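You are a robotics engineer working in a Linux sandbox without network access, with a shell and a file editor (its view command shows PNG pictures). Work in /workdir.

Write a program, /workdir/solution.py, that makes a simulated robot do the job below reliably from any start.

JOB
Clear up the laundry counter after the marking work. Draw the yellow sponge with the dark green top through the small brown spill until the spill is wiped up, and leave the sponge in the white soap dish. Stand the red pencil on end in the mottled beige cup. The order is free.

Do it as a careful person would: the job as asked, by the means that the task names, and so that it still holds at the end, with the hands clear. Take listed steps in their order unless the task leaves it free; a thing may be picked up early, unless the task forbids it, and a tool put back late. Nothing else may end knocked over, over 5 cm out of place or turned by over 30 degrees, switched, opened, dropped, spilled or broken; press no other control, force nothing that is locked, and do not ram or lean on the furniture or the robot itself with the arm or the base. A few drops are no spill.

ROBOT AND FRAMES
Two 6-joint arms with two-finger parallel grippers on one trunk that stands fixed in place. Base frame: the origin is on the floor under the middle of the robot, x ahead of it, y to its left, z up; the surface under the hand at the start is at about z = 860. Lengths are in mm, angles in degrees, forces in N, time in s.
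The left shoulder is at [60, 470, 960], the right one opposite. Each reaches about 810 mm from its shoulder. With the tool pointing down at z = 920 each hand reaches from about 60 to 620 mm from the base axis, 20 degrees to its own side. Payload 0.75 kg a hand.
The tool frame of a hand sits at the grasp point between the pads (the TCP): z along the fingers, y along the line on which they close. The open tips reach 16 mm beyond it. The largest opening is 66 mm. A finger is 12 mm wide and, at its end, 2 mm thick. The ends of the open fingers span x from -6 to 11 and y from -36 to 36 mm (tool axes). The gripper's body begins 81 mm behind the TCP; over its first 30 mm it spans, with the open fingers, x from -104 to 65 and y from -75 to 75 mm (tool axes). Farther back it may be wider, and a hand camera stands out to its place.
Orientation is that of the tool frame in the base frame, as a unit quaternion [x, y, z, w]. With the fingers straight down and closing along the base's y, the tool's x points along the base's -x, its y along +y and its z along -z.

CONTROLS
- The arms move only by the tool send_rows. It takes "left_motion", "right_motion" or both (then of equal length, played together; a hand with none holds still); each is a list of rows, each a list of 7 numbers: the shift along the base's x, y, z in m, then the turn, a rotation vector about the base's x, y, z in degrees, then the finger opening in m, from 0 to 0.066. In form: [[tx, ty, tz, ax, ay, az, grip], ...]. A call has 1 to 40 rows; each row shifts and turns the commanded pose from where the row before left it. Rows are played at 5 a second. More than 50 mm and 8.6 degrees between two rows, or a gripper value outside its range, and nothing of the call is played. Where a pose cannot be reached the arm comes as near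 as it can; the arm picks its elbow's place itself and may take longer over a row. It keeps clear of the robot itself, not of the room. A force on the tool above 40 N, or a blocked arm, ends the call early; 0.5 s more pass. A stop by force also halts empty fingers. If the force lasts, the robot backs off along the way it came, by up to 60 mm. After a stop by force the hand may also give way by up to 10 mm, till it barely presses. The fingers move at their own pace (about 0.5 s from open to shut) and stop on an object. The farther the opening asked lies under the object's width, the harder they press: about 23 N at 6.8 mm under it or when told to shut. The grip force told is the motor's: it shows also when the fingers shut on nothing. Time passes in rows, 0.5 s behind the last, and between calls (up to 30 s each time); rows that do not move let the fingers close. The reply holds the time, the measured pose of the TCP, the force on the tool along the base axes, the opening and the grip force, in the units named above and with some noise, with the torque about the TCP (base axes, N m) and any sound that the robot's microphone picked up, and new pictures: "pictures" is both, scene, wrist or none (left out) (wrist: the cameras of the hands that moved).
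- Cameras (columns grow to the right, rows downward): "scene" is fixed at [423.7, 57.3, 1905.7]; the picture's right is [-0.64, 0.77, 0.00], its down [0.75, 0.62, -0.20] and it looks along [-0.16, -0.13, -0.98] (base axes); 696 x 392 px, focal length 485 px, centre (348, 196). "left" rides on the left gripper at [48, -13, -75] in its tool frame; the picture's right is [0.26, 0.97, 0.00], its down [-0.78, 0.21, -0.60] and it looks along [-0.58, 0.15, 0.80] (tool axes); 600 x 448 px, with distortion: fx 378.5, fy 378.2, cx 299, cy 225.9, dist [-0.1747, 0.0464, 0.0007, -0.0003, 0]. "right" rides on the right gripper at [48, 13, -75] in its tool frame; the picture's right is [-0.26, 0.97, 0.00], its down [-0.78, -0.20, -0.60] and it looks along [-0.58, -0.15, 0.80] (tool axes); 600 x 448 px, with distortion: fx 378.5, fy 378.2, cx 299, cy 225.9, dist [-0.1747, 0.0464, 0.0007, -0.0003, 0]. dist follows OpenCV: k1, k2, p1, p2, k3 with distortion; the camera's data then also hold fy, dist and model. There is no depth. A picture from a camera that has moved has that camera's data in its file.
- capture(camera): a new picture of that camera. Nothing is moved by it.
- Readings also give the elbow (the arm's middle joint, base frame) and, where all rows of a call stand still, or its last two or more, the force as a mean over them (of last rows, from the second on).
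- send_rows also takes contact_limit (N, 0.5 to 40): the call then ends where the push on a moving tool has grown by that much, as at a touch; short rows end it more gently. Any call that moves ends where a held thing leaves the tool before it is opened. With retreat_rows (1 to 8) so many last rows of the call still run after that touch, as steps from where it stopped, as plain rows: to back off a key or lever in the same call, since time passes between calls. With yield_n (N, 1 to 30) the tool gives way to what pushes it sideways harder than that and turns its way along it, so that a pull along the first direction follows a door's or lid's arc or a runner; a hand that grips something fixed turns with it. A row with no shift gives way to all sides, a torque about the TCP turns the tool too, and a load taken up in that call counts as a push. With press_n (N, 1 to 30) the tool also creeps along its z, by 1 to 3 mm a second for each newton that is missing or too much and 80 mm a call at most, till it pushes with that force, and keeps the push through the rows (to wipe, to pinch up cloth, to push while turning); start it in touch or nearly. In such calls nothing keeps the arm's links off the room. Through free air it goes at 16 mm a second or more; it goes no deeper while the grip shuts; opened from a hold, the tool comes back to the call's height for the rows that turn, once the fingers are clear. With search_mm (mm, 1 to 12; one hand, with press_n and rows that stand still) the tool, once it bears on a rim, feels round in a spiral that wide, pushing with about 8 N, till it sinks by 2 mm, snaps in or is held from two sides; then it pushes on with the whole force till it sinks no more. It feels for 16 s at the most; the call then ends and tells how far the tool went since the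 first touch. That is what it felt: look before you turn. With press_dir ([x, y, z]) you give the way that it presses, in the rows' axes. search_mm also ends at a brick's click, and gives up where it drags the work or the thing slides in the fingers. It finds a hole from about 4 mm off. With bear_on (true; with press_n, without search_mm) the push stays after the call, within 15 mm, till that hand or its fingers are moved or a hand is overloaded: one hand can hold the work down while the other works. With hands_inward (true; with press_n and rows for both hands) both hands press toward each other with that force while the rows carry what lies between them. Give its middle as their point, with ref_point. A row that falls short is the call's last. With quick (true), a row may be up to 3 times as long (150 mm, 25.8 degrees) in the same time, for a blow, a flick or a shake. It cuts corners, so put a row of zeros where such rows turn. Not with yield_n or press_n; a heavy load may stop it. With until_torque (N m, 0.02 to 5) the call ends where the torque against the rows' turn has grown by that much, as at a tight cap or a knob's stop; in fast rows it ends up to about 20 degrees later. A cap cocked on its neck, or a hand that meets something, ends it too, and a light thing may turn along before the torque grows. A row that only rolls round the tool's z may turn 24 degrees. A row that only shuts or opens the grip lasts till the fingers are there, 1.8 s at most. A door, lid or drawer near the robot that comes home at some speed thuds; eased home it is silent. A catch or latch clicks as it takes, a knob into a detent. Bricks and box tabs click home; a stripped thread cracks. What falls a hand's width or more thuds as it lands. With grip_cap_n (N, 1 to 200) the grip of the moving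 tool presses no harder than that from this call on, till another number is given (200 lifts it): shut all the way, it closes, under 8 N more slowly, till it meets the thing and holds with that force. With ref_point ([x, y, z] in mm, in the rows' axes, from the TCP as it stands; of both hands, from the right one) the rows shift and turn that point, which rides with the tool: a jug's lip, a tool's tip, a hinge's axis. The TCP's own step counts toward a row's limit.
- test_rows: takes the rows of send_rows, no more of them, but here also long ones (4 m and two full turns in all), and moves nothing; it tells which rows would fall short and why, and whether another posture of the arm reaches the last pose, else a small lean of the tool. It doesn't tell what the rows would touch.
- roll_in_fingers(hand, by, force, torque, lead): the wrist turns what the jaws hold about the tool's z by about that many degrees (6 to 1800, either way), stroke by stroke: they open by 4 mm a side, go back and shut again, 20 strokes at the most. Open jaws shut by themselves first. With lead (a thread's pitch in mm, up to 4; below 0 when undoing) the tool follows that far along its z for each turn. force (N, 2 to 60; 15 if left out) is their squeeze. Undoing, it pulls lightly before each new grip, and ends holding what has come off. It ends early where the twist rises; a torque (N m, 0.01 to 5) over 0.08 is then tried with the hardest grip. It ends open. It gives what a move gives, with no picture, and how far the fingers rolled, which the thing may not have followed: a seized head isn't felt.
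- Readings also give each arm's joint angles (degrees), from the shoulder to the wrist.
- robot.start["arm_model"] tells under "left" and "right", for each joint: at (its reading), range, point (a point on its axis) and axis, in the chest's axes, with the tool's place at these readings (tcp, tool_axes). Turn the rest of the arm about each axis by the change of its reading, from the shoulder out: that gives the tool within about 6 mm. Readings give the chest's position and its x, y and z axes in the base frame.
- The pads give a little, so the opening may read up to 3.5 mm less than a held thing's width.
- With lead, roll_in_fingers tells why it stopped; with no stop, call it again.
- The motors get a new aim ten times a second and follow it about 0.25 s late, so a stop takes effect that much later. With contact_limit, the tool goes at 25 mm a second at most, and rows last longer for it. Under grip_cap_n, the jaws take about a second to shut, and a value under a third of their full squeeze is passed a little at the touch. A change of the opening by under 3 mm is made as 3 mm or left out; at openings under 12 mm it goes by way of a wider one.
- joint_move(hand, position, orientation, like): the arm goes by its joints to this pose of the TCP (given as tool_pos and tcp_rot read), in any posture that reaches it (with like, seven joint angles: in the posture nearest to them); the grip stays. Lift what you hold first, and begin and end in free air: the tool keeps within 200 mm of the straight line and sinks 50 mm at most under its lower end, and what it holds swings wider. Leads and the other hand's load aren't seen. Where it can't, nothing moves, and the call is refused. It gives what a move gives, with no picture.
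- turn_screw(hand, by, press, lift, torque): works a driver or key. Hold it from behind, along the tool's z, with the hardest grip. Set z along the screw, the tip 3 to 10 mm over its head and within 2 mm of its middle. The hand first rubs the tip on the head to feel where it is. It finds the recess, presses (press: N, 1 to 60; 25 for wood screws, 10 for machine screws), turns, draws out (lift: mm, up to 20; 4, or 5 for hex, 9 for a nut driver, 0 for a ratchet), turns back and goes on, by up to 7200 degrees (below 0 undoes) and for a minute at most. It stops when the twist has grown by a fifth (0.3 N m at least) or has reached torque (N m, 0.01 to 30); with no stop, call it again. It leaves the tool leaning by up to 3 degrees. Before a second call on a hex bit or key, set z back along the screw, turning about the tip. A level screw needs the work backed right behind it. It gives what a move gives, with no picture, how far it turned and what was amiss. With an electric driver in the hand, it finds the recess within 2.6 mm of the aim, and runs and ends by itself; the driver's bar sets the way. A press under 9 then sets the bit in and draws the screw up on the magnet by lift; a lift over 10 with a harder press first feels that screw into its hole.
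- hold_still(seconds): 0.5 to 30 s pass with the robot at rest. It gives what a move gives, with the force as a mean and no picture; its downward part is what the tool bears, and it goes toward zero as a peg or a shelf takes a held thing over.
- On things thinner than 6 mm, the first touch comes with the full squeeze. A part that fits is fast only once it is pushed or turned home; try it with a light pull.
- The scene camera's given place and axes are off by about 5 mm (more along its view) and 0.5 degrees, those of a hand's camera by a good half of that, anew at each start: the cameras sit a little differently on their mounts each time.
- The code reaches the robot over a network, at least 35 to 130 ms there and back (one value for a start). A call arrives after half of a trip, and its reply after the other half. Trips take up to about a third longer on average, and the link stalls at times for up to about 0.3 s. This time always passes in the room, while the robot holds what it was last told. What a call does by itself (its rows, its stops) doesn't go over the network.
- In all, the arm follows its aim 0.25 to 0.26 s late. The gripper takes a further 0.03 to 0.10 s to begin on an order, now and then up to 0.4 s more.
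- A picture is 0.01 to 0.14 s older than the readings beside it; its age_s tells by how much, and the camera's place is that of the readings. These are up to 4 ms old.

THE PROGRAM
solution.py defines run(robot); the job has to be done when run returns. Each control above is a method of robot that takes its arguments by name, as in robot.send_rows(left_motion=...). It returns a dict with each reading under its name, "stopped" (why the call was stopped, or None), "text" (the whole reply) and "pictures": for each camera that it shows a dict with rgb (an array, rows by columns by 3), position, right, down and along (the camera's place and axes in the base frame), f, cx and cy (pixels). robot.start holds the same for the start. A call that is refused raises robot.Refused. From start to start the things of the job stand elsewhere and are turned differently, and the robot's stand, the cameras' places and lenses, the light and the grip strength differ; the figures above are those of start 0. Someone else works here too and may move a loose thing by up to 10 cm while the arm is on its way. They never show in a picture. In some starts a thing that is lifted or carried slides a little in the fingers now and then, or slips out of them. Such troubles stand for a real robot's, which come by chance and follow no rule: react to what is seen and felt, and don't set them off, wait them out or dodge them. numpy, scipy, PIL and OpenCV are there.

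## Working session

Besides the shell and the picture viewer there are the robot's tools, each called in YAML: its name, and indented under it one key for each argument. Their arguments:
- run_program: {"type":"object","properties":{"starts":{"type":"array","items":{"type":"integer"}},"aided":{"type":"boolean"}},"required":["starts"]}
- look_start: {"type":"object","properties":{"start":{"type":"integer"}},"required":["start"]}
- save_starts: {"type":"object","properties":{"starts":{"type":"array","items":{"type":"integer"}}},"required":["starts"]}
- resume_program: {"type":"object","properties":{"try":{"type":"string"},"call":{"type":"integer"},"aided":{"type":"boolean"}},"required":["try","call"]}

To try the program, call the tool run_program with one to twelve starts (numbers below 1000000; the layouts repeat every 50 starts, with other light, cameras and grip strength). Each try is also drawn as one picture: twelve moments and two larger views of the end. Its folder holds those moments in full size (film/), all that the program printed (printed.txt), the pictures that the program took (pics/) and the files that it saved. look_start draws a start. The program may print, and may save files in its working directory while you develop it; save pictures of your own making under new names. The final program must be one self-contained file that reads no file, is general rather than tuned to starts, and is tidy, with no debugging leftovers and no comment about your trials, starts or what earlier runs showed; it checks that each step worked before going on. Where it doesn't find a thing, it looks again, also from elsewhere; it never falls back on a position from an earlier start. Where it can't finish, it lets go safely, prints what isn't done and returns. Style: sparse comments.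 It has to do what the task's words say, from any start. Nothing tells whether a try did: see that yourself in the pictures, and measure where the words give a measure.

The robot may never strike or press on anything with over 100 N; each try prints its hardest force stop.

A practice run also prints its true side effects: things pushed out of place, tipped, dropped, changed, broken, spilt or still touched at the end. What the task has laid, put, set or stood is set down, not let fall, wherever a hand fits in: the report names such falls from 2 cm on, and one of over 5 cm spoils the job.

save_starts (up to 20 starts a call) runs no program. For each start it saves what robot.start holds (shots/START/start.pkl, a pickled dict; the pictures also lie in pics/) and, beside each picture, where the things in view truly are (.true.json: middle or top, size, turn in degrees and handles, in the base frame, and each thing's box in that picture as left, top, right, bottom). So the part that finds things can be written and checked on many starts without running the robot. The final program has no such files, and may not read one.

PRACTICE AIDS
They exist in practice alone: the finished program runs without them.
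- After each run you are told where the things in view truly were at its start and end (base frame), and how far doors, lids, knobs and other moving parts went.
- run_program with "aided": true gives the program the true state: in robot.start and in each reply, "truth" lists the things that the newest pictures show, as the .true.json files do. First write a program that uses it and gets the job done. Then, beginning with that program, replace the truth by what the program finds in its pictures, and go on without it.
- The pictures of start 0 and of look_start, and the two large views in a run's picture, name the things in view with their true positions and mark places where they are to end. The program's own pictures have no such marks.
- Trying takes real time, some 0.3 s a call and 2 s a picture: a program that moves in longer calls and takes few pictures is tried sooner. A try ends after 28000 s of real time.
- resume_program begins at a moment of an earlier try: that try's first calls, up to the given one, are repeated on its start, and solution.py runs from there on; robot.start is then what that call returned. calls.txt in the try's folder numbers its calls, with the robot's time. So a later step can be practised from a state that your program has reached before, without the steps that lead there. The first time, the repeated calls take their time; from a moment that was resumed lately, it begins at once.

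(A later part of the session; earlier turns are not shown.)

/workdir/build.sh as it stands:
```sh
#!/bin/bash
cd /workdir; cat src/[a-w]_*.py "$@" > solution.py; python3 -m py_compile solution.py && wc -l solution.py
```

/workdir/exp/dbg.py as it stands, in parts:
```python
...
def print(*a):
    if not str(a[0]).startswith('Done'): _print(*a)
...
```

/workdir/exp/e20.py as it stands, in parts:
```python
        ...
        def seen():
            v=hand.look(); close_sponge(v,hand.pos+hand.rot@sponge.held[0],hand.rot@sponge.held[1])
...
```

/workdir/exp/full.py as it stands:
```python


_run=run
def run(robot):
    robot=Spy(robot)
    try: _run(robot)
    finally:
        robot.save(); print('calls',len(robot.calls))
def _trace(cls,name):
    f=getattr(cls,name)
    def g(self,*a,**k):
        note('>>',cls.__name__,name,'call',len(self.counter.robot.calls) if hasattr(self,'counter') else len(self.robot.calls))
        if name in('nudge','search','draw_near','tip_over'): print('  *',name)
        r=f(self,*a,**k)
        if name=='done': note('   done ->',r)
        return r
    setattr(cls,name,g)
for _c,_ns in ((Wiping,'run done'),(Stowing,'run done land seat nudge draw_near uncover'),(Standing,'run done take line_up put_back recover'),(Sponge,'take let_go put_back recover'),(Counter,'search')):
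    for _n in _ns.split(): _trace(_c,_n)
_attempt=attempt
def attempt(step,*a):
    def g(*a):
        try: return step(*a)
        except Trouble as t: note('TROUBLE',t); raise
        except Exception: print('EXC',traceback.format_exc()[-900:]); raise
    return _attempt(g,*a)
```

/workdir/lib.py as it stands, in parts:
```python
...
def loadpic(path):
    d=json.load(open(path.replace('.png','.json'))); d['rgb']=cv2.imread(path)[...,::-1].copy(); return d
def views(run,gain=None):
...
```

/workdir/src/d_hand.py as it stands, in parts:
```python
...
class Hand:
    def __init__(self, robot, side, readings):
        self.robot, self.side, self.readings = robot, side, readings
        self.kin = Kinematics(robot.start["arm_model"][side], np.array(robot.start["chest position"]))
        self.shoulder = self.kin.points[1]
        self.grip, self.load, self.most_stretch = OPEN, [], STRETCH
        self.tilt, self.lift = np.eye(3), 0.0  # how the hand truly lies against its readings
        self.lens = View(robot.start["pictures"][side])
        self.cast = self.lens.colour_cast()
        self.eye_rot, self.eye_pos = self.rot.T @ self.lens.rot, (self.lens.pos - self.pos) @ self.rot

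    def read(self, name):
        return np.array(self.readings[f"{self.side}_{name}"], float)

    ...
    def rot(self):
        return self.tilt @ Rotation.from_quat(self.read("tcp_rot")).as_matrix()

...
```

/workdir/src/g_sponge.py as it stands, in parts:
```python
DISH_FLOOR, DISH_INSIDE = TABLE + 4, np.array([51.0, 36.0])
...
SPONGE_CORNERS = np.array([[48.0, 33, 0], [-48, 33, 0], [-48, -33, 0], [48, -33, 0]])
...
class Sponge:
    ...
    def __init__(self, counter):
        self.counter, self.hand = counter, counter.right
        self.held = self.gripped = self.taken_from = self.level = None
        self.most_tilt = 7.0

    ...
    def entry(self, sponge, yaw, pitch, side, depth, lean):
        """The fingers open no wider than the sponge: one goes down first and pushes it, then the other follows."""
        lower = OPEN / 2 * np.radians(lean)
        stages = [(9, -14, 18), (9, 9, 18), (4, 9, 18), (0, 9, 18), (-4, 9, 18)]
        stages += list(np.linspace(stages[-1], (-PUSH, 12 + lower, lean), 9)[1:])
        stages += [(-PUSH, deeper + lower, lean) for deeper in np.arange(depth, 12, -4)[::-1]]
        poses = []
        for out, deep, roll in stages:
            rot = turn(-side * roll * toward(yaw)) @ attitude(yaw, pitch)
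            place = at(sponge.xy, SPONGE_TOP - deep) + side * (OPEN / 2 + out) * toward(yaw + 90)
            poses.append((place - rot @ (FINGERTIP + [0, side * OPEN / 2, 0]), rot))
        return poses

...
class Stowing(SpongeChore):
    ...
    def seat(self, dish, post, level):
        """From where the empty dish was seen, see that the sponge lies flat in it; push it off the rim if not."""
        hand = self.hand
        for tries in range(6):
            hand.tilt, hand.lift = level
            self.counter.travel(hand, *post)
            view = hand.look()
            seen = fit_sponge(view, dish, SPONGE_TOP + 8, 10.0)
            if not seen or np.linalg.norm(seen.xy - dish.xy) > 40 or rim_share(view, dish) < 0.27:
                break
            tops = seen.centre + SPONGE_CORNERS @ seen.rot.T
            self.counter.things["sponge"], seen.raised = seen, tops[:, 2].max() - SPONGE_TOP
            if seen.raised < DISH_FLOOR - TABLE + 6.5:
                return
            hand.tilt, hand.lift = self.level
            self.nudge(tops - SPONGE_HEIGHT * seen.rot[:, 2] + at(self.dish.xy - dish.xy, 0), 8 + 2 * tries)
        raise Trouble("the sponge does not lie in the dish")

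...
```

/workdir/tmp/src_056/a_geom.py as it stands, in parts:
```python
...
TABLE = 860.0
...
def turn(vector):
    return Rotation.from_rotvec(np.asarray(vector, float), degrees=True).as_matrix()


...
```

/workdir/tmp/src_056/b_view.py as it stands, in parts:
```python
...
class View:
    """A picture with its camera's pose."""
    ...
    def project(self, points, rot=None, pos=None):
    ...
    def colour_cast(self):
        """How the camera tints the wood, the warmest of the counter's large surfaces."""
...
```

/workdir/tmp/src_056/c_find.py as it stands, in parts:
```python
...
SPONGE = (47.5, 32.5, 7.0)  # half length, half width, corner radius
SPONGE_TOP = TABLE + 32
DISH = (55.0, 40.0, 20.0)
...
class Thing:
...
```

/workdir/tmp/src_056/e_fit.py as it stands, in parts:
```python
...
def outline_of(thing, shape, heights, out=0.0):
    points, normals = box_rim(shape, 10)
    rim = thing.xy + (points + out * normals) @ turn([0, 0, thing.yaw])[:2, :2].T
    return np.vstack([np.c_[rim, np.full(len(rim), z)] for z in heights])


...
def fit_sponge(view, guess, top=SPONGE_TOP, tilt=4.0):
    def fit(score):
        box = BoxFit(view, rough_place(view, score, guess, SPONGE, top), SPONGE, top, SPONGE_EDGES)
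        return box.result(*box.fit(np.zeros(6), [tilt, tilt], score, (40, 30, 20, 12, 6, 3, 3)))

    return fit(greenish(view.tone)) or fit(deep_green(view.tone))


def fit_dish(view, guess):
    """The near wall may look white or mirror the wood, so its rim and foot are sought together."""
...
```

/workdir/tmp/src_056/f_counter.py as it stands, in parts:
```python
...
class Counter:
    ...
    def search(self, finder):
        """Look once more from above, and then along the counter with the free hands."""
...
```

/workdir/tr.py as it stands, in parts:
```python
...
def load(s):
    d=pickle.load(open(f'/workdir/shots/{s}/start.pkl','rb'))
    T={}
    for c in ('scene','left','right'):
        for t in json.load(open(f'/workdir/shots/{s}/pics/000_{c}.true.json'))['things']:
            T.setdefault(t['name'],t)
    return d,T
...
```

View /workdir/tmp/m.png

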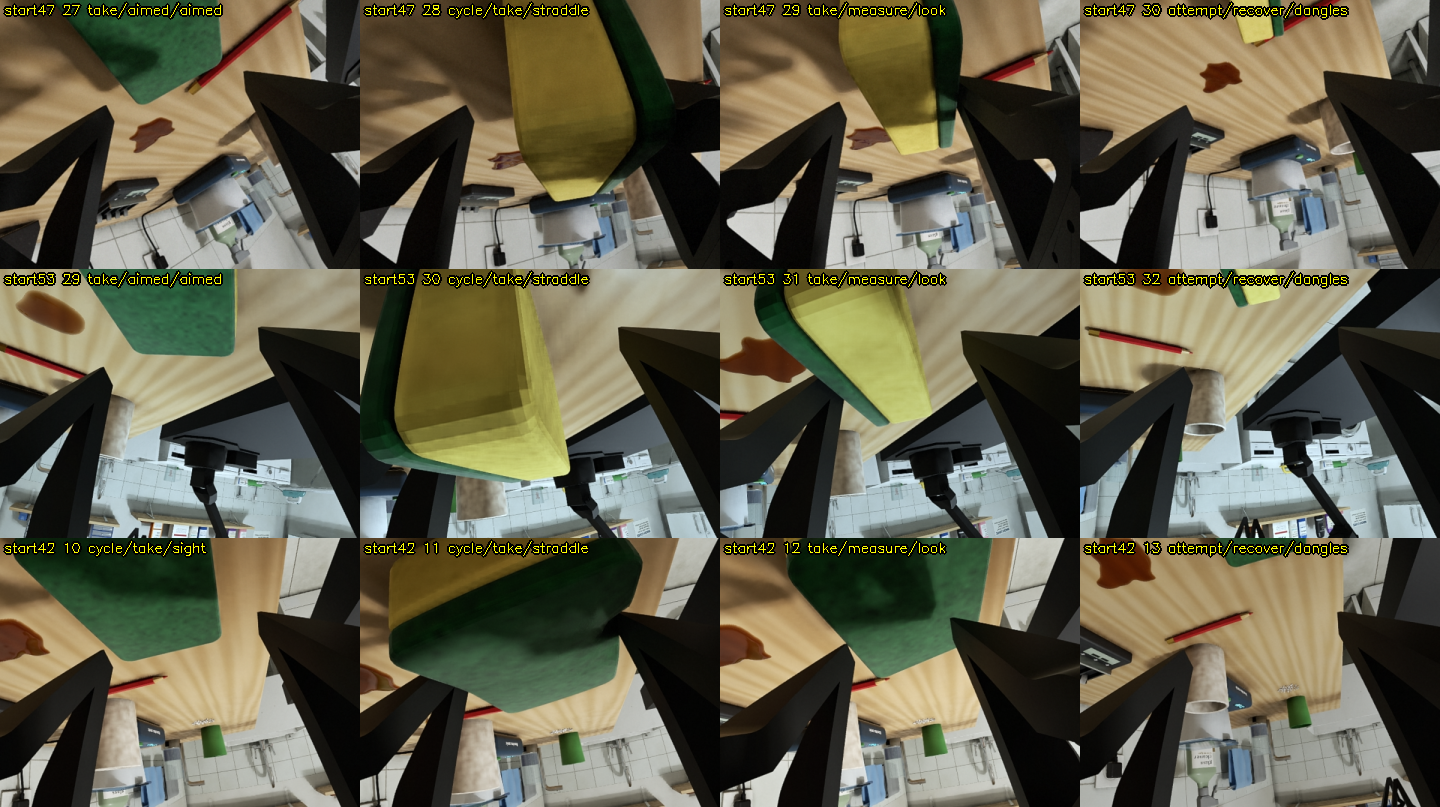

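```bash
cd /workdir && sed -i 's/self.most_tilt = 7.0/self.most_tilt = 6.0/; s/stages = \[(9, -14, 18), (9, 9, 18), (4, 9, 18), (0, 9, 18), (-4, 9, 18)\]/stages = [(9, -14, 18), (9, 8, 18), (4, 8, 18), (0, 8, 18), (-4, 8, 18)]/' src/g_sponge.py && grep -n "stages = \[(9\|most_tilt = " src/g_sponge.py; cat > tmp/c6.py <<'E'
from lib import *
import os,re
for d in sorted(glob.glob('runs/04[2-9]_*')+glob.glob('runs/05[0-4]_*')):
    if not os.path.exists(d+'/notes.txt'): continue
    L=open(d+'/notes.txt').read().split('\n'); out=[]
    for i,l in enumerate(L):
        if '/seat ' in l and 'fit_sponge' in L[i+1] and 'None' not in L[i+1]:
            c,t=[np.array([float(x) for x in m.split(',')]) for m in re.findall(r'array\(\[(.*?)\]\)',L[i+1])]
            yaw=float(re.search(r"yaw': np.float64\((.*?)\)",L[i+1]).group(1))
            tops=c+SPONGE_CORNERS@(turn(t)@turn([0,0,yaw])).T
            out.append('x%.0f z%.1f t%.1f r%.1f'%(c[0],c[2]-SPONGE_TOP,np.linalg.norm(t),tops[:,2].max()-SPONGE_TOP))
    if out: print(d[5:],' | '.join(out))
E
PYTHONPATH=.:$PYTHONPATH python3 tmp/c6.py
```

```text
34:        self.most_tilt = 6.0
81:        stages = [(9, -14, 18), (9, 8, 18), (4, 8, 18), (0, 8, 18), (-4, 8, 18)]
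042_start51 x548 z2.7 t0.4 r2.9
042_start52 x631 z1.2 t1.1 r2.3
042_start56 x610 z1.5 t0.4 r1.9
042_start60 x577 z0.8 t0.8 r1.5
042_start63 x484 z2.0 t0.3 r2.3
042_start65 x605 z2.8 t0.7 r3.4
042_start74 x667 z-5.6 t1.7 r-4.0
042_start75 x594 z3.1 t0.7 r3.8
042_start85 x584 z2.0 t0.2 r2.2
042_start87 x628 z2.2 t0.4 r2.6
043_start74 x678 z0.4 t1.0 r1.4
044_start101 x547 z0.4 t0.3 r0.7
044_start124 x674 z-1.2 t1.3 r-0.0
044_start53 x530 z2.9 t0.1 r3.0
044_start55 x550 z1.9 t0.6 r2.5
044_start58 x606 z2.1 t0.6 r2.7
044_start59 x610 z1.9 t0.4 r2.3
044_start61 x593 z1.6 t0.4 r2.0
044_start62 x597 z1.9 t0.6 r2.5
044_start64 x469 z2.5 t0.7 r3.2
044_start66 x581 z13.0 t15.1 r26.9 | x697 z-42.6 t9.4 r-34.0
045_start66 x581 z13.2 t14.9 r27.0 | x574 z2.9 t11.7 r11.7 | x573 z0.7 t0.2 r0.9
046_start116 x573 z1.0 t0.4 r1.3
046_start50 x611 z1.2 t0.9 r2.1
046_start54 x560 z8.7 t10.8 r14.9 | x557 z2.0 t1.2 r3.1
046_start57 x637 z3.3 t0.7 r4.0
046_start67 x545 z3.8 t0.8 r4.5
046_start68 x514 z2.9 t0.5 r3.4
046_start69 x572 z2.7 t0.6 r3.3
046_start70 x610 z1.1 t0.4 r1.5
046_start71 x461 z2.0 t0.6 r2.5
046_start72 x555 z1.1 t0.5 r1.5
047_start73 x543 z2.0 t0.4 r2.3
047_start76 x390 z2.4 t0.4 r2.7
047_start77 x559 z2.4 t0.6 r2.9
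047_start78 x639 z2.8 t0.3 r3.1
047_start79 x612 z1.7 t1.0 r2.4
047_start80 x497 z9.1 t13.4 r16.8 | x505 z3.2 t0.4 r3.5
047_start81 x528 z2.5 t0.4 r2.9
047_start82 x563 z1.0 t0.9 r1.8
047_start83 x602 z1.7 t1.1 r2.6
047_start84 x551 z1.8 t0.4 r2.2
047_start86 x443 z2.4 t0.4 r2.8
047_start88 x610 z2.0 t0.4 r2.3
048_start107 x635 z2.2 t0.7 r2.9
048_start132 x618 z2.0 t0.5 r2.5
048_start82 x575 z2.3 t0.6 r2.9
049_start102 x604 z2.4 t1.3 r3.7
049_start103 x530 z2.4 t0.3 r2.7
049_start105 x552 z0.4 t1.6 r2.0
049_start106 x545 z2.4 t0.4 r2.8
049_start108 x632 z3.1 t0.4 r3.5
049_start109 x619 z2.6 t0.3 r2.9
049_start110 x574 z7.4 t10.9 r14.6 | x578 z2.3 t0.2 r2.5
049_start111 x593 z1.9 t0.3 r2.2
049_start137 x628 z2.4 t0.1 r2.5
049_start182 x564 z1.5 t0.4 r1.9
049_start89 x636 z2.0 t0.2 r2.2
051_start100 x596 z-0.7 t1.0 r-0.1
052_start104 x579 z0.5 t1.4 r1.4
052_start112 x595 z2.5 t0.6 r3.1
052_start113 x487 z1.7 t0.7 r2.4
052_start114 x464 z2.2 t0.6 r2.7
052_start115 x612 z1.3 t0.7 r2.0
052_start117 x544 z8.1 t14.6 r17.4 | x544 z3.4 t0.8 r4.0
052_start118 x567 z2.6 t0.8 r3.4
052_start119 x636 z2.5 t0.4 r2.9
052_start120 x611 z2.3 t0.6 r2.9
052_start121 x460 z2.4 t1.2 r3.6
052_start122 x553 z2.5 t0.4 r2.9
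052_start123 x542 z7.0 t11.5 r13.8 | x545 z1.9 t0.0 r1.9
054_start42 x397 z4.0 t0.3 r4.3
054_start43 x663 z1.6 t0.2 r1.8
054_start46 x478 z3.9 t1.3 r5.2
```

```bash
cd /workdir && python3 - <<'E'
p='src/g_sponge.py'; s=open(p).read()
old="            if seen.raised < DISH_FLOOR - TABLE + 6.5:\n"
assert old in s
s=s.replace(old,"            if seen.raised < DISH_FLOOR - TABLE + 6.5 and np.linalg.norm(seen.tilt) < 4:\n"); open(p,'w').write(s)
E
cat > tmp/c7.py <<'E'
from lib import *
fs=sorted(glob.glob('runs/053_start43/pics/*_right.png')); cast=View(loadpic(fs[0])).colour_cast()
for f in fs:
    d=json.load(open(f.replace('.png','.json'))); print(f[-13:-10],np.round(d['position']),np.round(d['along'],2),end=' ; ')
E
PYTHONPATH=.:$PYTHONPATH python3 tmp/c7.py
```

```text
000 [ 221.  -94. 1211.] [ 0.6 -0.2 -0.8] ; 007 [ 221.  -94. 1212.] [ 0.6 -0.2 -0.8] ; 009 [ 239. -279. 1216.] [ 0.6 -0.1 -0.8] ; 012 [ 179. -459. 1207.] [ 0.6 -0.1 -0.8] ; 017 [ 287. -121. 1031.] [ 0.7 -0.2 -0.7] ; 019 [ 327. -148.  957.] [ 0.9 -0.2 -0.2] ; 022 [ 329. -144.  957.] [ 0.9 -0.2 -0.2] ; 031 [ 329. -143.  945.] [ 0.9 -0.2 -0.2] ; 038 [509. -78. 953.] [ 0.8  0.6 -0.3] ; 043 [515. -68. 948.] [ 0.8  0.6 -0.2] ; 049 [ 334. -144.  965.] [ 0.9 -0.2 -0.3] ; 056 [ 481. -146. 1027.] [ 0.8 -0.1 -0.5] ; 058 [ 554. -130.  943.] [ 1.  -0.2 -0.2] ; 070 [ 484. -106. 1018.] [ 0.9 -0.  -0.5] ; 072 [544. -79. 936.] [ 1.  -0.2  0.2] ; 075 [543. -74. 932.] [ 1.  -0.2  0.2] ; 077 [536. -64. 948.] [ 1.  -0.2  0.1] ; 089 [ 484. -106. 1019.] [ 0.9 -0.  -0.4] ; 091 [544. -79. 936.] [ 1.  -0.2  0.2] ; 093 [544. -75. 930.] [ 1.  -0.2  0.2] ; 096 [534. -69. 940.] [ 1.  -0.2  0.1] ; 098 [ 288. -133. 1066.] [ 0.7 -0.2 -0.7] ; 101 [ 328. -164.  955.] [ 0.9 -0.2 -0.2] ; 103 [ 330. -158.  957.] [ 0.9 -0.2 -0.2] ; 112 [ 329.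 -158.  950.] [ 0.9 -0.2 -0.2] ; 114 [593. -67. 951.] [ 1.  -0.2  0.1] ; 122 [591. -67. 946.] [ 1.  -0.2  0.1] ; 126 [592. -69. 935.] [ 1.  -0.2  0.1] ; 130 [594. -68. 980.] [ 1.  -0.2  0.1] ; 132 [ 482. -107. 1029.] [ 0.9 -0.  -0.4] ; 149 [ 262.   58. 1052.] [ 0.7  0.6 -0.3] ; 151 [ 386.  -27. 1062.] [ 0.3  0.9 -0.3] ; 156 [ 386.  -27. 1065.] [ 0.3  0.9 -0.3] ; 159 [ 386.  -28. 1067.] [ 0.3  0.9 -0.3] ; 
```

```bash
cd /workdir && cat >> tmp/c7.py <<'E'
print()
def V(n,fix=np.eye(3)):
    p=loadpic(f'runs/053_start43/pics/{n:03d}_right.png'); v=View(p,cast); v.rot=fix@v.rot; v.free=views('054_start43')[8].free; return v
a=V(89); d=fit_dish(a,Thing((700,-125),-15)) 
for yaw in(-30,-15,0,15,30):
    t=fit_dish(a,Thing((700,-125),yaw))
    if t and (not d or t.score>d.score): d=t
print(d.centre,d.yaw,d.tilt,d.score)
b=V(132); z=d.centre[2]
s=fit_sponge(b,d,z+16+8,10.); print(s.centre-d.centre,s.yaw,s.tilt-d.tilt,s.score)
im=[]
for v,x,sh in((a,d,DISH),(b,s,SPONGE)):
    i=v.rgb[...,::-1].copy()
    for u in v.project(x.centre+outline_of(Thing((0,0)),sh,[0.])@x.rot.T): cv2.circle(i,tuple(np.int32(u)),1,(255,0,255),-1)
    im.append(i)
cv2.imwrite('tmp/m.png',np.hstack(im))
E
PYTHONPATH=.:$PYTHONPATH python3 tmp/c7.py | tail -3
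```

```text
000 [ 221.  -94. 1211.] [ 0.6 -0.2 -0.8] ; 007 [ 221.  -94. 1212.] [ 0.6 -0.2 -0.8] ; 009 [ 239. -279. 1216.] [ 0.6 -0.1 -0.8] ; 012 [ 179. -459. 1207.] [ 0.6 -0.1 -0.8] ; 017 [ 287. -121. 1031.] [ 0.7 -0.2 -0.7] ; 019 [ 327. -148.  957.] [ 0.9 -0.2 -0.2] ; 022 [ 329. -144.  957.] [ 0.9 -0.2 -0.2] ; 031 [ 329. -143.  945.] [ 0.9 -0.2 -0.2] ; 038 [509. -78. 953.] [ 0.8  0.6 -0.3] ; 043 [515. -68. 948.] [ 0.8  0.6 -0.2] ; 049 [ 334. -144.  965.] [ 0.9 -0.2 -0.3] ; 056 [ 481. -146. 1027.] [ 0.8 -0.1 -0.5] ; 058 [ 554. -130.  943.] [ 1.  -0.2 -0.2] ; 070 [ 484. -106. 1018.] [ 0.9 -0.  -0.5] ; 072 [544. -79. 936.] [ 1.  -0.2  0.2] ; 075 [543. -74. 932.] [ 1.  -0.2  0.2] ; 077 [536. -64. 948.] [ 1.  -0.2  0.1] ; 089 [ 484. -106. 1019.] [ 0.9 -0.  -0.4] ; 091 [544. -79. 936.] [ 1.  -0.2  0.2] ; 093 [544. -75. 930.] [ 1.  -0.2  0.2] ; 096 [534. -69. 940.] [ 1.  -0.2  0.1] ; 098 [ 288. -133. 1066.] [ 0.7 -0.2 -0.7] ; 101 [ 328. -164.  955.] [ 0.9 -0.2 -0.2] ; 103 [ 330. -158.  957.] [ 0.9 -0.2 -0.2] ; 112 [ 329. -158.  950.] [ 0.9 -0.2 -0.2] ; 114 [593. -67. 951.] [ 1.  -0.2  0.1] ; 122 [591. -67. 946.] [ 1.  -0.2  0.1] ; 126 [592. -69. 935.] [ 1.  -0.2  0.1] ; 130 [594. -68. 980.] [ 1.  -0.2  0.1] ; 132 [ 482. -107. 1029.] [ 0.9 -0.  -0.4] ; 149 [ 262.   58. 1052.] [ 0.7  0.6 -0.3] ; 151 [ 386.  -27. 1062.] [ 0.3  0.9 -0.3] ; 156 [ 386.  -27. 1065.] [ 0.3  0.9 -0.3] ; 159 [ 386.  -28. 1067.] [ 0.3  0.9 -0.3] ; 
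[704.9 -89.3 873.9] -4.0931356280535685 [-1.3  1.4  0. ] 0.8431372549019608
[ 4.2  3.3 20.6] 174.1160283854003 [-0.6  5.3  0.1] 0.868421052631579
```

View /workdir/tmp/m.png

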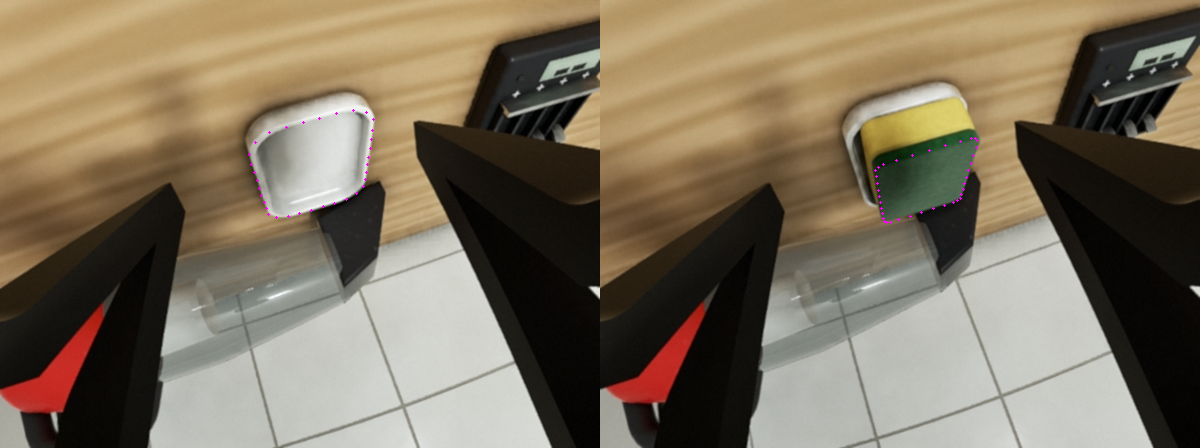

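```bash
cd /workdir && ./build.sh exp/dbg.py exp/full.py
```

```text
2051 solution.py
```

run_program:
  starts: [125,126,127,128,129,130,131,133,134,135,136,138]

```text
start 125: the program ran to its end; ended at 219 s after 119 calls; force stops 0; side effects: none; picture: runs/061_start125/film.png
truly, at the start (base frame, mm): sponge middle [496.0, -44.0, 876.0]; soap dish middle [596.0, -112.0, 868.0], turned -88.0 degrees; eye pencil middle [364.0, 77.0, 864.0], turned -180.0 degrees; brush cup middle [385.0, 263.0, 905.0], turned 65.0 degrees; ultrasonic cleaner start button middle [521.0, 370.0, 909.0], slid to -0.0 (shut 0.0, open 4.0); green wiping cloth middle [412.0, -372.0, 863.0], its own corners [[313.0, -268.0, 863.0], [307.0, -466.0, 863.0], [506.0, -472.0, 864.0], [512.0, -275.0, 865.0]], 100% lying open
truly, at the end (base frame, mm): sponge middle [596.0, -113.0, 880.0]; soap dish middle [596.0, -112.0, 868.0], turned -88.0 degrees; eye pencil middle [384.0, 255.0, 923.0], turned 154.0 degrees; brush cup middle [385.0, 263.0, 905.0], turned 65.0 degrees; green wiping cloth middle [412.0, -372.0, 863.0], its own corners [[313.0, -268.0, 863.0], [307.0, -466.0, 863.0], [506.0, -472.0, 864.0], [512.0, -275.0, 865.0]], 100% lying open; mixing cup middle [420.0, 650.0, 903.0], turned -90.0 degrees; ultrasonic cleaner start button middle [521.0, 370.0, 909.0], slid to -0.0 (shut 0.0, open 4.0); towel warmer door middle [577.0, -611.0, 1059.0], turned to 0.0 degrees (shut 0.0, open 110.0); ultrasonic cleaner lid middle [608.0, 410.0, 984.0], turned to -0.0 degrees (shut 0.0, open 105.0); ultrasonic cleaner middle [592.0, 410.0, 920.0], turned -90.0 degrees
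truly, parts that move: ultrasonic cleaner start button slides from 0 (shut) to 4 (open) mm: -0 at the start, -0 to -0 on the way, -0 at the end; ultrasonic cleaner lid turns from 0 (shut) to 105 (open) degrees: -0 at the start, -0 to -0 on the way, -0 at the end; towel warmer door turns from 0 (shut) to 110 (open) degrees: 0 at the start, 0 to 0 on the way, 0 at the end; battery charger spring contact slides from 0 (shut) to 4 (open) mm: -0 at the start, -0 to -0 on the way, -0 at the end
calls 119

start 126: the program ran to its end; ended at 198 s after 117 calls; force stops 0; side effects: none; picture: runs/061_start126/film.png
truly, at the start (base frame, mm): sponge middle [530.0, -45.0, 876.0]; soap dish middle [385.0, -175.0, 868.0], turned 40.0 degrees; eye pencil middle [317.0, 123.0, 864.0], turned -11.0 degrees; brush cup middle [489.0, 262.0, 905.0], turned 144.0 degrees; ultrasonic cleaner start button middle [521.0, 370.0, 909.0], slid to -0.0 (shut 0.0, open 4.0); ultrasonic cleaner lid middle [608.0, 410.0, 984.0], turned to -0.0 degrees (shut 0.0, open 105.0); green wiping cloth middle [412.0, -372.0, 863.0], its own corners [[313.0, -268.0, 863.0], [307.0, -466.0, 863.0], [506.0, -472.0, 864.0], [512.0, -275.0, 865.0]], 100% lying open; battery charger middle [650.0, 150.0, 875.0], turned -90.0 degrees; ultrasonic cleaner middle [592.0, 410.0, 920.0], turned -90.0 degrees
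truly, at the end (base frame, mm): sponge middle [385.0, -178.0, 880.0]; soap dish middle [385.0, -175.0, 868.0], turned 40.0 degrees; eye pencil middle [496.0, 261.0, 923.0], turned -66.0 degrees; brush cup middle [489.0, 262.0, 905.0], turned 144.0 degrees; green wiping cloth middle [412.0, -372.0, 863.0], its own corners [[313.0, -268.0, 863.0], [307.0, -466.0, 863.0], [506.0, -472.0, 864.0], [512.0, -275.0, 865.0]], 100% lying open; mixing cup middle [420.0, 650.0, 903.0], turned -90.0 degrees; ultrasonic cleaner start button middle [521.0, 370.0, 909.0], slid to -0.0 (shut 0.0, open 4.0); towel warmer door middle [577.0, -611.0, 1059.0], turned to 0.0 degrees (shut 0.0, open 110.0); ultrasonic cleaner lid middle [608.0, 410.0, 984.0], turned to -0.0 degrees (shut 0.0, open 105.0); ultrasonic cleaner middle [592.0, 410.0, 920.0], turned -90.0 degrees
truly, parts that move: ultrasonic cleaner start button slides from 0 (shut) to 4 (open) mm: -0 at the start, -0 to -0 on the way, -0 at the end; ultrasonic cleaner lid turns from 0 (shut) to 105 (open) degrees: -0 at the start, -0 to -0 on the way, -0 at the end; towel warmer door turns from 0 (shut) to 110 (open) degrees: 0 at the start, 0 to 0 on the way, 0 at the end; battery charger spring contact slides from 0 (shut) to 4 (open) mm: -0 at the start, -0 to -0 on the way, -0 at the end; hand vacuum power button slides from 0 (shut) to 2 (open) mm: -0 at the start, -0 to -0 on the way, -0 at the end; cleaning cupboard right door turns from 0 (shut) to 100 (open) degrees: 0 at the start, 0 to 0 on the way, 0 at the end; cleaning cupboard left door turns from 0 (shut) to 100 (open) degrees: 0 at the start, 0 to 0 on the way, 0 at the end
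calls 117

start 127: the program ran to its end; ended at 199 s after 102 calls; force stops 0; side effects: none; picture: runs/061_start127/film.png
truly, at the start (base frame, mm): sponge middle [365.0, -173.0, 876.0]; soap dish middle [525.0, -134.0, 868.0], turned 7.0 degrees; eye pencil middle [328.0, 94.0, 864.0], turned 109.0 degrees; brush cup middle [361.0, 279.0, 905.0], turned 146.0 degrees; ultrasonic cleaner start button middle [521.0, 320.0, 909.0], slid to -0.0 (shut 0.0, open 4.0); ultrasonic cleaner lid middle [608.0, 360.0, 984.0], turned to -0.0 degrees (shut 0.0, open 105.0); ultrasonic cleaner middle [592.0, 360.0, 920.0], turned -90.0 degrees; battery charger middle [650.0, 100.0, 875.0], turned -90.0 degrees; green wiping cloth middle [412.0, -422.0, 863.0], its own corners [[313.0, -318.0, 863.0], [307.0, -516.0, 863.0], [506.0, -522.0, 864.0], [512.0, -325.0, 865.0]], 100% lying open
truly, at the end (base frame, mm): sponge middle [524.0, -135.0, 880.0]; soap dish middle [525.0, -134.0, 868.0], turned 7.0 degrees; eye pencil middle [363.0, 259.0, 931.0], turned 9.0 degrees; brush cup middle [361.0, 279.0, 905.0], turned 146.0 degrees; green wiping cloth middle [412.0, -422.0, 863.0], its own corners [[313.0, -318.0, 863.0], [307.0, -516.0, 863.0], [506.0, -522.0, 864.0], [512.0, -325.0, 865.0]], 100% lying open; towel warmer door middle [577.0, -661.0, 1059.0], turned to 0.0 degrees (shut 0.0, open 110.0)
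truly, parts that move: ultrasonic cleaner start button slides from 0 (shut) to 4 (open) mm: -0 at the start, -0 to -0 on the way, -0 at the end; ultrasonic cleaner lid turns from 0 (shut) to 105 (open) degrees: -0 at the start, -0 to -0 on the way, -0 at the end; towel warmer door turns from 0 (shut) to 110 (open) degrees: 0 at the start, 0 to 0 on the way, 0 at the end; hand vacuum power button slides from 0 (shut) to 2 (open) mm: -0 at the start, -0 to -0 on the way, -0 at the end; battery charger spring contact slides from 0 (shut) to 4 (open) mm: -0 at the start, -0 to -0 on the way, -0 at the end
calls 102

start 128: the program ran to its end; ended at 221 s after 118 calls; force stops 0; side effects: none; picture: runs/061_start128/film.png
truly, at the start (base frame, mm): sponge middle [486.0, -155.0, 876.0]; soap dish middle [643.0, -279.0, 868.0], turned 77.0 degrees; eye pencil middle [501.0, 163.0, 864.0], turned 28.0 degrees; brush cup middle [433.0, 276.0, 905.0], turned -94.0 degrees; ultrasonic cleaner start button middle [571.0, 270.0, 909.0], slid to -0.0 (shut 0.0, open 4.0)
truly, at the end (base frame, mm): sponge middle [685.0, -197.0, 880.0]; soap dish middle [685.0, -199.0, 868.0], turned 77.0 degrees; eye pencil middle [433.0, 257.0, 930.0], turned 12.0 degrees; brush cup middle [433.0, 276.0, 905.0], turned -94.0 degrees; green wiping cloth middle [462.0, -472.0, 863.0], its own corners [[363.0, -368.0, 863.0], [357.0, -566.0, 863.0], [556.0, -572.0, 864.0], [562.0, -375.0, 865.0]], 100% lying open
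truly, parts that move: ultrasonic cleaner start button slides from 0 (shut) to 4 (open) mm: -0 at the start, -0 to -0 on the way, -0 at the end; ultrasonic cleaner lid turns from 0 (shut) to 105 (open) degrees: -0 at the start, -0 to -0 on the way, -0 at the end; hand vacuum power button slides from 0 (shut) to 2 (open) mm: -0 at the start, -0 to -0 on the way, -0 at the end; battery charger spring contact slides from 0 (shut) to 4 (open) mm: -0 at the start, -0 to -0 on the way, -0 at the end; cleaning cupboard right door turns from 0 (shut) to 100 (open) degrees: 0 at the start, 0 to 0 on the way, 0 at the end; towel warmer door turns from 0 (shut) to 110 (open) degrees: 0 at the start, 0 to 0 on the way, 0 at the end; travel wash tube flip top turns from 0 (shut) to 150 (open) degrees: -0 at the start, -0 to -0 on the way, -0 at the end; laundry chest top drawer slides from 0 (shut) to 420 (open) mm: 0 at the start, 0 to 0 on the way, 0 at the end
Trouble: the dish is not where it was.
calls 118

start 129: the program ran to its end; ended at 217 s after 112 calls; force stops 0; side effects: none; picture: runs/061_start129/film.png
truly, at the start (base frame, mm): sponge middle [360.0, -198.0, 876.0]; soap dish middle [612.0, -156.0, 868.0], turned -84.0 degrees; eye pencil middle [478.0, 127.0, 864.0], turned -95.0 degrees; brush cup middle [449.0, 229.0, 905.0], turned -88.0 degrees; ultrasonic cleaner start button middle [521.0, 320.0, 909.0], slid to -0.0 (shut 0.0, open 4.0); green wiping cloth middle [412.0, -422.0, 863.0], its own corners [[313.0, -318.0, 863.0], [307.0, -516.0, 863.0], [506.0, -522.0, 864.0], [512.0, -325.0, 865.0]], 100% lying open; ultrasonic cleaner lid middle [608.0, 360.0, 984.0], turned to -0.0 degrees (shut 0.0, open 105.0)
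truly, at the end (base frame, mm): sponge middle [612.0, -157.0, 880.0]; soap dish middle [612.0, -156.0, 868.0], turned -84.0 degrees; eye pencil middle [459.0, 214.0, 930.0], turned 51.0 degrees; brush cup middle [449.0, 229.0, 905.0], turned -88.0 degrees; mixing cup middle [420.0, 600.0, 903.0], turned -90.0 degrees; green wiping cloth middle [412.0, -422.0, 863.0], its own corners [[313.0, -318.0, 863.0], [307.0, -516.0, 863.0], [506.0, -522.0, 864.0], [512.0, -325.0, 865.0]], 100% lying open; ultrasonic cleaner start button middle [521.0, 320.0, 909.0], slid to -0.0 (shut 0.0, open 4.0); towel warmer door middle [577.0, -661.0, 1059.0], turned to 0.0 degrees (shut 0.0, open 110.0); ultrasonic cleaner lid middle [608.0, 360.0, 984.0], turned to -0.0 degrees (shut 0.0, open 105.0); ultrasonic cleaner middle [592.0, 360.0, 920.0], turned -90.0 degrees
truly, parts that move: ultrasonic cleaner start button slides from 0 (shut) to 4 (open) mm: -0 at the start, -0 to -0 on the way, -0 at the end; ultrasonic cleaner lid turns from 0 (shut) to 105 (open) degrees: -0 at the start, -0 to -0 on the way, -0 at the end; towel warmer door turns from 0 (shut) to 110 (open) degrees: 0 at the start, 0 to 0 on the way, 0 at the end; hand vacuum power button slides from 0 (shut) to 2 (open) mm: -0 at the start, -0 to -0 on the way, -0 at the end; cleaning cupboard right door turns from 0 (shut) to 100 (open) degrees: 0 at the start, 0 to 0 on the way, 0 at the end; battery charger spring contact slides from 0 (shut) to 4 (open) mm: -0 at the start, -0 to -0 on the way, -0 at the end; metal paste tube flip top turns from 0 (shut) to 150 (open) degrees: -0 at the start, -0 to -0 on the way, -0 at the end; cleaning cupboard left door turns from 0 (shut) to 100 (open) degrees: 0 at the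 start, 0 to 0 on the way, 0 at the end
calls 112

start 130: the program ran to its end; ended at 211 s after 122 calls; force stops 0; side effects: none; picture: runs/061_start130/film.png
truly, at the start (base frame, mm): sponge middle [363.0, -90.0, 876.0]; soap dish middle [469.0, -124.0, 868.0], turned -87.0 degrees; eye pencil middle [355.0, 58.0, 864.0], turned 28.0 degrees; brush cup middle [341.0, 249.0, 905.0], turned 2.0 degrees; green wiping cloth middle [412.0, -372.0, 863.0], its own corners [[313.0, -268.0, 863.0], [307.0, -466.0, 863.0], [506.0, -472.0, 864.0], [512.0, -275.0, 865.0]], 100% lying open
truly, at the end (base frame, mm): sponge middle [466.0, -123.0, 880.0]; soap dish middle [469.0, -124.0, 868.0], turned -87.0 degrees; eye pencil middle [343.0, 239.0, 925.0], turned 2.0 degrees; brush cup middle [341.0, 249.0, 905.0], turned 2.0 degrees; green wiping cloth middle [412.0, -372.0, 863.0], its own corners [[313.0, -268.0, 863.0], [307.0, -466.0, 863.0], [506.0, -472.0, 864.0], [512.0, -275.0, 865.0]], 100% lying open; towel warmer door middle [577.0, -611.0, 1059.0], turned to 0.0 degrees (shut 0.0, open 110.0)
truly, parts that move: ultrasonic cleaner lid turns from 0 (shut) to 105 (open) degrees: -0 at the start, -0 to -0 on the way, -0 at the end; ultrasonic cleaner start button slides from 0 (shut) to 4 (open) mm: -0 at the start, -0 to -0 on the way, -0 at the end; towel warmer door turns from 0 (shut) to 110 (open) degrees: 0 at the start, 0 to 0 on the way, 0 at the end; battery charger spring contact slides from 0 (shut) to 4 (open) mm: -0 at the start, -0 to -0 on the way, -0 at the end; cleaning cupboard right door turns from 0 (shut) to 100 (open) degrees: 0 at the start, 0 to 0 on the way, 0 at the end
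calls 122

start 131: the program ran to its end; ended at 203 s after 105 calls; force stops 0; side effects: none; picture: runs/061_start131/film.png
truly, at the start (base frame, mm): sponge middle [423.0, -159.0, 876.0]; soap dish middle [530.0, -310.0, 868.0], turned -90.0 degrees; eye pencil middle [298.0, 82.0, 864.0], turned 166.0 degrees; brush cup middle [428.0, 163.0, 905.0], turned 40.0 degrees; ultrasonic cleaner start button middle [521.0, 270.0, 909.0], slid to -0.0 (shut 0.0, open 4.0); ultrasonic cleaner lid middle [608.0, 310.0, 984.0], turned to -0.0 degrees (shut 0.0, open 105.0)
truly, at the end (base frame, mm): sponge middle [532.0, -309.0, 880.0]; soap dish middle [530.0, -310.0, 868.0], turned -90.0 degrees; eye pencil middle [434.0, 159.0, 923.0], turned 179.0 degrees; brush cup middle [428.0, 163.0, 905.0], turned 40.0 degrees; mixing cup middle [420.0, 550.0, 903.0], turned -90.0 degrees; green wiping cloth middle [412.0, -472.0, 863.0], its own corners [[313.0, -368.0, 863.0], [307.0, -566.0, 863.0], [506.0, -572.0, 864.0], [512.0, -375.0, 865.0]], 100% lying open; ultrasonic cleaner start button middle [521.0, 270.0, 909.0], slid to -0.0 (shut 0.0, open 4.0); towel warmer door middle [577.0, -711.0, 1059.0], turned to 0.0 degrees (shut 0.0, open 110.0); ultrasonic cleaner lid middle [608.0, 310.0, 984.0], turned to -0.0 degrees (shut 0.0, open 105.0)
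truly, parts that move: ultrasonic cleaner start button slides from 0 (shut) to 4 (open) mm: -0 at the start, -0 to -0 on the way, -0 at the end; ultrasonic cleaner lid turns from 0 (shut) to 105 (open) degrees: -0 at the start, -0 to -0 on the way, -0 at the end; towel warmer door turns from 0 (shut) to 110 (open) degrees: 0 at the start, 0 to 0 on the way, 0 at the end; hand vacuum power button slides from 0 (shut) to 2 (open) mm: -0 at the start, -0 to -0 on the way, -0 at the end; battery charger spring contact slides from 0 (shut) to 4 (open) mm: -0 at the start, -0 to -0 on the way, -0 at the end
calls 105

start 133: the program ran to its end; ended at 196 s after 106 calls; force stops 0; side effects: none; picture: runs/061_start133/film.png
truly, at the start (base frame, mm): sponge middle [381.0, -217.0, 876.0]; soap dish middle [602.0, -194.0, 868.0], turned -156.0 degrees; eye pencil middle [367.0, 97.0, 864.0], turned -13.0 degrees; brush cup middle [495.0, 81.0, 905.0], turned -117.0 degrees; ultrasonic cleaner start button middle [521.0, 270.0, 909.0], slid to -0.0 (shut 0.0, open 4.0); green wiping cloth middle [412.0, -472.0, 863.0], its own corners [[313.0, -368.0, 863.0], [307.0, -566.0, 863.0], [506.0, -572.0, 864.0], [512.0, -375.0, 865.0]], 100% lying open; ultrasonic cleaner lid middle [608.0, 310.0, 984.0], turned to -0.0 degrees (shut 0.0, open 105.0)
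truly, at the end (base frame, mm): sponge middle [602.0, -194.0, 880.0]; soap dish middle [602.0, -194.0, 868.0], turned -156.0 degrees; eye pencil middle [493.0, 78.0, 933.0], turned 66.0 degrees; brush cup middle [495.0, 81.0, 905.0], turned -117.0 degrees; mixing cup middle [420.0, 550.0, 903.0], turned -90.0 degrees; green wiping cloth middle [412.0, -472.0, 863.0], its own corners [[313.0, -368.0, 863.0], [307.0, -566.0, 863.0], [506.0, -572.0, 864.0], [512.0, -375.0, 865.0]], 100% lying open; ultrasonic cleaner start button middle [521.0, 270.0, 909.0], slid to -0.0 (shut 0.0, open 4.0); towel warmer door middle [577.0, -711.0, 1059.0], turned to 0.0 degrees (shut 0.0, open 110.0); ultrasonic cleaner lid middle [608.0, 310.0, 984.0], turned to -0.0 degrees (shut 0.0, open 105.0)
truly, parts that move: ultrasonic cleaner start button slides from 0 (shut) to 4 (open) mm: -0 at the start, -0 to -0 on the way, -0 at the end; ultrasonic cleaner lid turns from 0 (shut) to 105 (open) degrees: -0 at the start, -0 to -0 on the way, -0 at the end; towel warmer door turns from 0 (shut) to 110 (open) degrees: 0 at the start, 0 to 0 on the way, 0 at the end; hand vacuum power button slides from 0 (shut) to 2 (open) mm: -0 at the start, -0 to -0 on the way, -0 at the end; battery charger spring contact slides from 0 (shut) to 4 (open) mm: -0 at the start, -0 to -0 on the way, -0 at the end
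calls 106

start 134: the program ran to its end; ended at 199 s after 103 calls; force stops 0; side effects: none; picture: runs/061_start134/film.png
truly, at the start (base frame, mm): sponge middle [361.0, -14.0, 876.0]; soap dish middle [551.0, -65.0, 868.0], turned 51.0 degrees; eye pencil middle [335.0, 214.0, 864.0], turned 1.0 degrees; brush cup middle [424.0, 299.0, 905.0], turned -164.0 degrees; towel warmer door middle [577.0, -611.0, 1059.0], turned to 0.0 degrees (shut 0.0, open 110.0); green wiping cloth middle [412.0, -372.0, 863.0], its own corners [[313.0, -268.0, 863.0], [307.0, -466.0, 863.0], [506.0, -472.0, 864.0], [512.0, -275.0, 865.0]], 100% lying open; ultrasonic cleaner start button middle [521.0, 370.0, 909.0], slid to -0.0 (shut 0.0, open 4.0); ultrasonic cleaner lid middle [608.0, 410.0, 984.0], turned to -0.0 degrees (shut 0.0, open 105.0); ultrasonic cleaner middle [592.0, 410.0, 920.0], turned -90.0 degrees
truly, at the end (base frame, mm): sponge middle [550.0, -66.0, 880.0]; soap dish middle [551.0, -65.0, 868.0], turned 51.0 degrees; eye pencil middle [426.0, 280.0, 931.0], turned 30.0 degrees; brush cup middle [424.0, 299.0, 905.0], turned -164.0 degrees; green wiping cloth middle [412.0, -372.0, 863.0], its own corners [[313.0, -268.0, 863.0], [307.0, -466.0, 863.0], [506.0, -472.0, 864.0], [512.0, -275.0, 865.0]], 100% lying open; mixing cup middle [420.0, 650.0, 903.0], turned -90.0 degrees; ultrasonic cleaner start button middle [521.0, 370.0, 909.0], slid to -0.0 (shut 0.0, open 4.0); towel warmer door middle [577.0, -611.0, 1059.0], turned to 0.0 degrees (shut 0.0, open 110.0); ultrasonic cleaner lid middle [608.0, 410.0, 984.0], turned to -0.0 degrees (shut 0.0, open 105.0); ultrasonic cleaner middle [592.0, 410.0, 920.0],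 turned -90.0 degrees
truly, parts that move: towel warmer door turns from 0 (shut) to 110 (open) degrees: 0 at the start, 0 to 0 on the way, 0 at the end; ultrasonic cleaner start button slides from 0 (shut) to 4 (open) mm: -0 at the start, -0 to -0 on the way, -0 at the end; ultrasonic cleaner lid turns from 0 (shut) to 105 (open) degrees: -0 at the start, -0 to -0 on the way, -0 at the end; hand vacuum power button slides from 0 (shut) to 2 (open) mm: -0 at the start, -0 to -0 on the way, -0 at the end; cleaning cupboard right door turns from 0 (shut) to 100 (open) degrees: 0 at the start, 0 to 0 on the way, 0 at the end; battery charger spring contact slides from 0 (shut) to 4 (open) mm: -0 at the start, -0 to -0 on the way, -0 at the end
calls 103

start 135: the program ran to its end; ended at 201 s after 107 calls; force stops 0; side effects: none; picture: runs/061_start135/film.png
truly, at the start (base frame, mm): sponge middle [453.0, -164.0, 876.0]; soap dish middle [585.0, -150.0, 868.0], turned -170.0 degrees; eye pencil middle [438.0, 51.0, 864.0], turned -86.0 degrees; brush cup middle [547.0, 127.0, 905.0], turned 72.0 degrees; ultrasonic cleaner start button middle [571.0, 270.0, 909.0], slid to -0.0 (shut 0.0, open 4.0)
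truly, at the end (base frame, mm): sponge middle [585.0, -151.0, 880.0]; soap dish middle [585.0, -150.0, 868.0], turned -171.0 degrees; eye pencil middle [554.0, 129.0, 923.0], turned -177.0 degrees; brush cup middle [547.0, 127.0, 905.0], turned 72.0 degrees; green wiping cloth middle [462.0, -472.0, 863.0], its own corners [[363.0, -368.0, 863.0], [357.0, -566.0, 863.0], [556.0, -572.0, 864.0], [562.0, -375.0, 865.0]], 100% lying open
truly, parts that move: ultrasonic cleaner start button slides from 0 (shut) to 4 (open) mm: -0 at the start, -0 to -0 on the way, -0 at the end; ultrasonic cleaner lid turns from 0 (shut) to 105 (open) degrees: -0 at the start, -0 to -0 on the way, -0 at the end; battery charger spring contact slides from 0 (shut) to 4 (open) mm: -0 at the start, -0 to -0 on the way, -0 at the end; hand vacuum power button slides from 0 (shut) to 2 (open) mm: -0 at the start, -0 to -0 on the way, -0 at the end; cleaning cupboard right door turns from 0 (shut) to 100 (open) degrees: 0 at the start, 0 to 0 on the way, 0 at the end
calls 107

start 136: the program ran to its end; ended at 207 s after 108 calls; force stops 0; side effects: none; picture: runs/061_start136/film.png
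truly, at the start (base frame, mm): sponge middle [354.0, -45.0, 876.0]; soap dish middle [436.0, -191.0, 868.0], turned -19.0 degrees; eye pencil middle [310.0, 114.0, 864.0], turned 22.0 degrees; brush cup middle [397.0, 242.0, 905.0], turned 62.0 degrees; ultrasonic cleaner start button middle [521.0, 370.0, 909.0], slid to -0.0 (shut 0.0, open 4.0); ultrasonic cleaner lid middle [608.0, 410.0, 984.0], turned to -0.0 degrees (shut 0.0, open 105.0); green wiping cloth middle [412.0, -372.0, 863.0], its own corners [[313.0, -268.0, 863.0], [307.0, -466.0, 863.0], [506.0, -472.0, 864.0], [512.0, -275.0, 865.0]], 100% lying open; ultrasonic cleaner middle [592.0, 410.0, 920.0], turned -90.0 degrees; battery charger middle [650.0, 150.0, 875.0], turned -90.0 degrees
truly, at the end (base frame, mm): sponge middle [438.0, -191.0, 880.0]; soap dish middle [436.0, -191.0, 868.0], turned -19.0 degrees; eye pencil middle [400.0, 224.0, 930.0], turned 26.0 degrees; brush cup middle [397.0, 242.0, 905.0], turned 62.0 degrees; mixing cup middle [420.0, 650.0, 903.0], turned -90.0 degrees; green wiping cloth middle [412.0, -372.0, 863.0], its own corners [[313.0, -268.0, 863.0], [307.0, -466.0, 863.0], [506.0, -472.0, 864.0], [512.0, -275.0, 865.0]], 100% lying open; towel warmer door middle [577.0, -611.0, 1059.0], turned to 0.0 degrees (shut 0.0, open 110.0)
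truly, parts that move: ultrasonic cleaner start button slides from 0 (shut) to 4 (open) mm: -0 at the start, -0 to -0 on the way, -0 at the end; ultrasonic cleaner lid turns from 0 (shut) to 105 (open) degrees: -0 at the start, -0 to -0 on the way, -0 at the end; towel warmer door turns from 0 (shut) to 110 (open) degrees: 0 at the start, 0 to 0 on the way, 0 at the end; battery charger spring contact slides from 0 (shut) to 4 (open) mm: -0 at the start, -0 to -0 on the way, -0 at the end; cleaning cupboard right door turns from 0 (shut) to 100 (open) degrees: 0 at the start, 0 to 0 on the way, 0 at the end; hand vacuum power button slides from 0 (shut) to 2 (open) mm: -0 at the start, -0 to -0 on the way, -0 at the end
calls 108

start 138: the program ran to its end; ended at 201 s after 105 calls; force stops 0; side effects: none; picture: runs/061_start138/film.png
truly, at the start (base frame, mm): sponge middle [402.0, -189.0, 876.0]; soap dish middle [556.0, -182.0, 868.0], turned -93.0 degrees; eye pencil middle [342.0, 84.0, 864.0], turned -46.0 degrees; brush cup middle [431.0, 220.0, 905.0], turned -143.0 degrees; ultrasonic cleaner start button middle [521.0, 320.0, 909.0], slid to -0.0 (shut 0.0, open 4.0); green wiping cloth middle [412.0, -422.0, 863.0], its own corners [[313.0, -318.0, 863.0], [307.0, -516.0, 863.0], [506.0, -522.0, 864.0], [512.0, -325.0, 865.0]], 100% lying open
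truly, at the end (base frame, mm): sponge middle [555.0, -182.0, 880.0]; soap dish middle [556.0, -182.0, 868.0], turned -93.0 degrees; eye pencil middle [435.0, 211.0, 925.0], turned 99.0 degrees; brush cup middle [431.0, 220.0, 905.0], turned -143.0 degrees; mixing cup middle [420.0, 600.0, 903.0], turned -90.0 degrees; green wiping cloth middle [412.0, -422.0, 863.0], its own corners [[313.0, -318.0, 863.0], [307.0, -516.0, 863.0], [506.0, -522.0, 864.0], [512.0, -325.0, 865.0]], 100% lying open; ultrasonic cleaner start button middle [521.0, 320.0, 909.0], slid to -0.0 (shut 0.0, open 4.0); towel warmer door middle [577.0, -661.0, 1059.0], turned to 0.0 degrees (shut 0.0, open 110.0); ultrasonic cleaner lid middle [608.0, 360.0, 984.0], turned to -0.0 degrees (shut 0.0, open 105.0); ultrasonic cleaner middle [592.0, 360.0, 920.0], turned -90.0 degrees
truly, parts that move: ultrasonic cleaner start button slides from 0 (shut) to 4 (open) mm: -0 at the start, -0 to -0 on the way, -0 at the end; ultrasonic cleaner lid turns from 0 (shut) to 105 (open) degrees: -0 at the start, -0 to -0 on the way, -0 at the end; towel warmer door turns from 0 (shut) to 110 (open) degrees: 0 at the start, 0 to 0 on the way, 0 at the end; hand vacuum power button slides from 0 (shut) to 2 (open) mm: -0 at the start, -0 to -0 on the way, -0 at the end; battery charger spring contact slides from 0 (shut) to 4 (open) mm: -0 at the start, -0 to -0 on the way, -0 at the end; cleaning cupboard right door turns from 0 (shut) to 100 (open) degrees: 0 at the start, 0 to 0 on the way, 0 at the end
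calls 105
```

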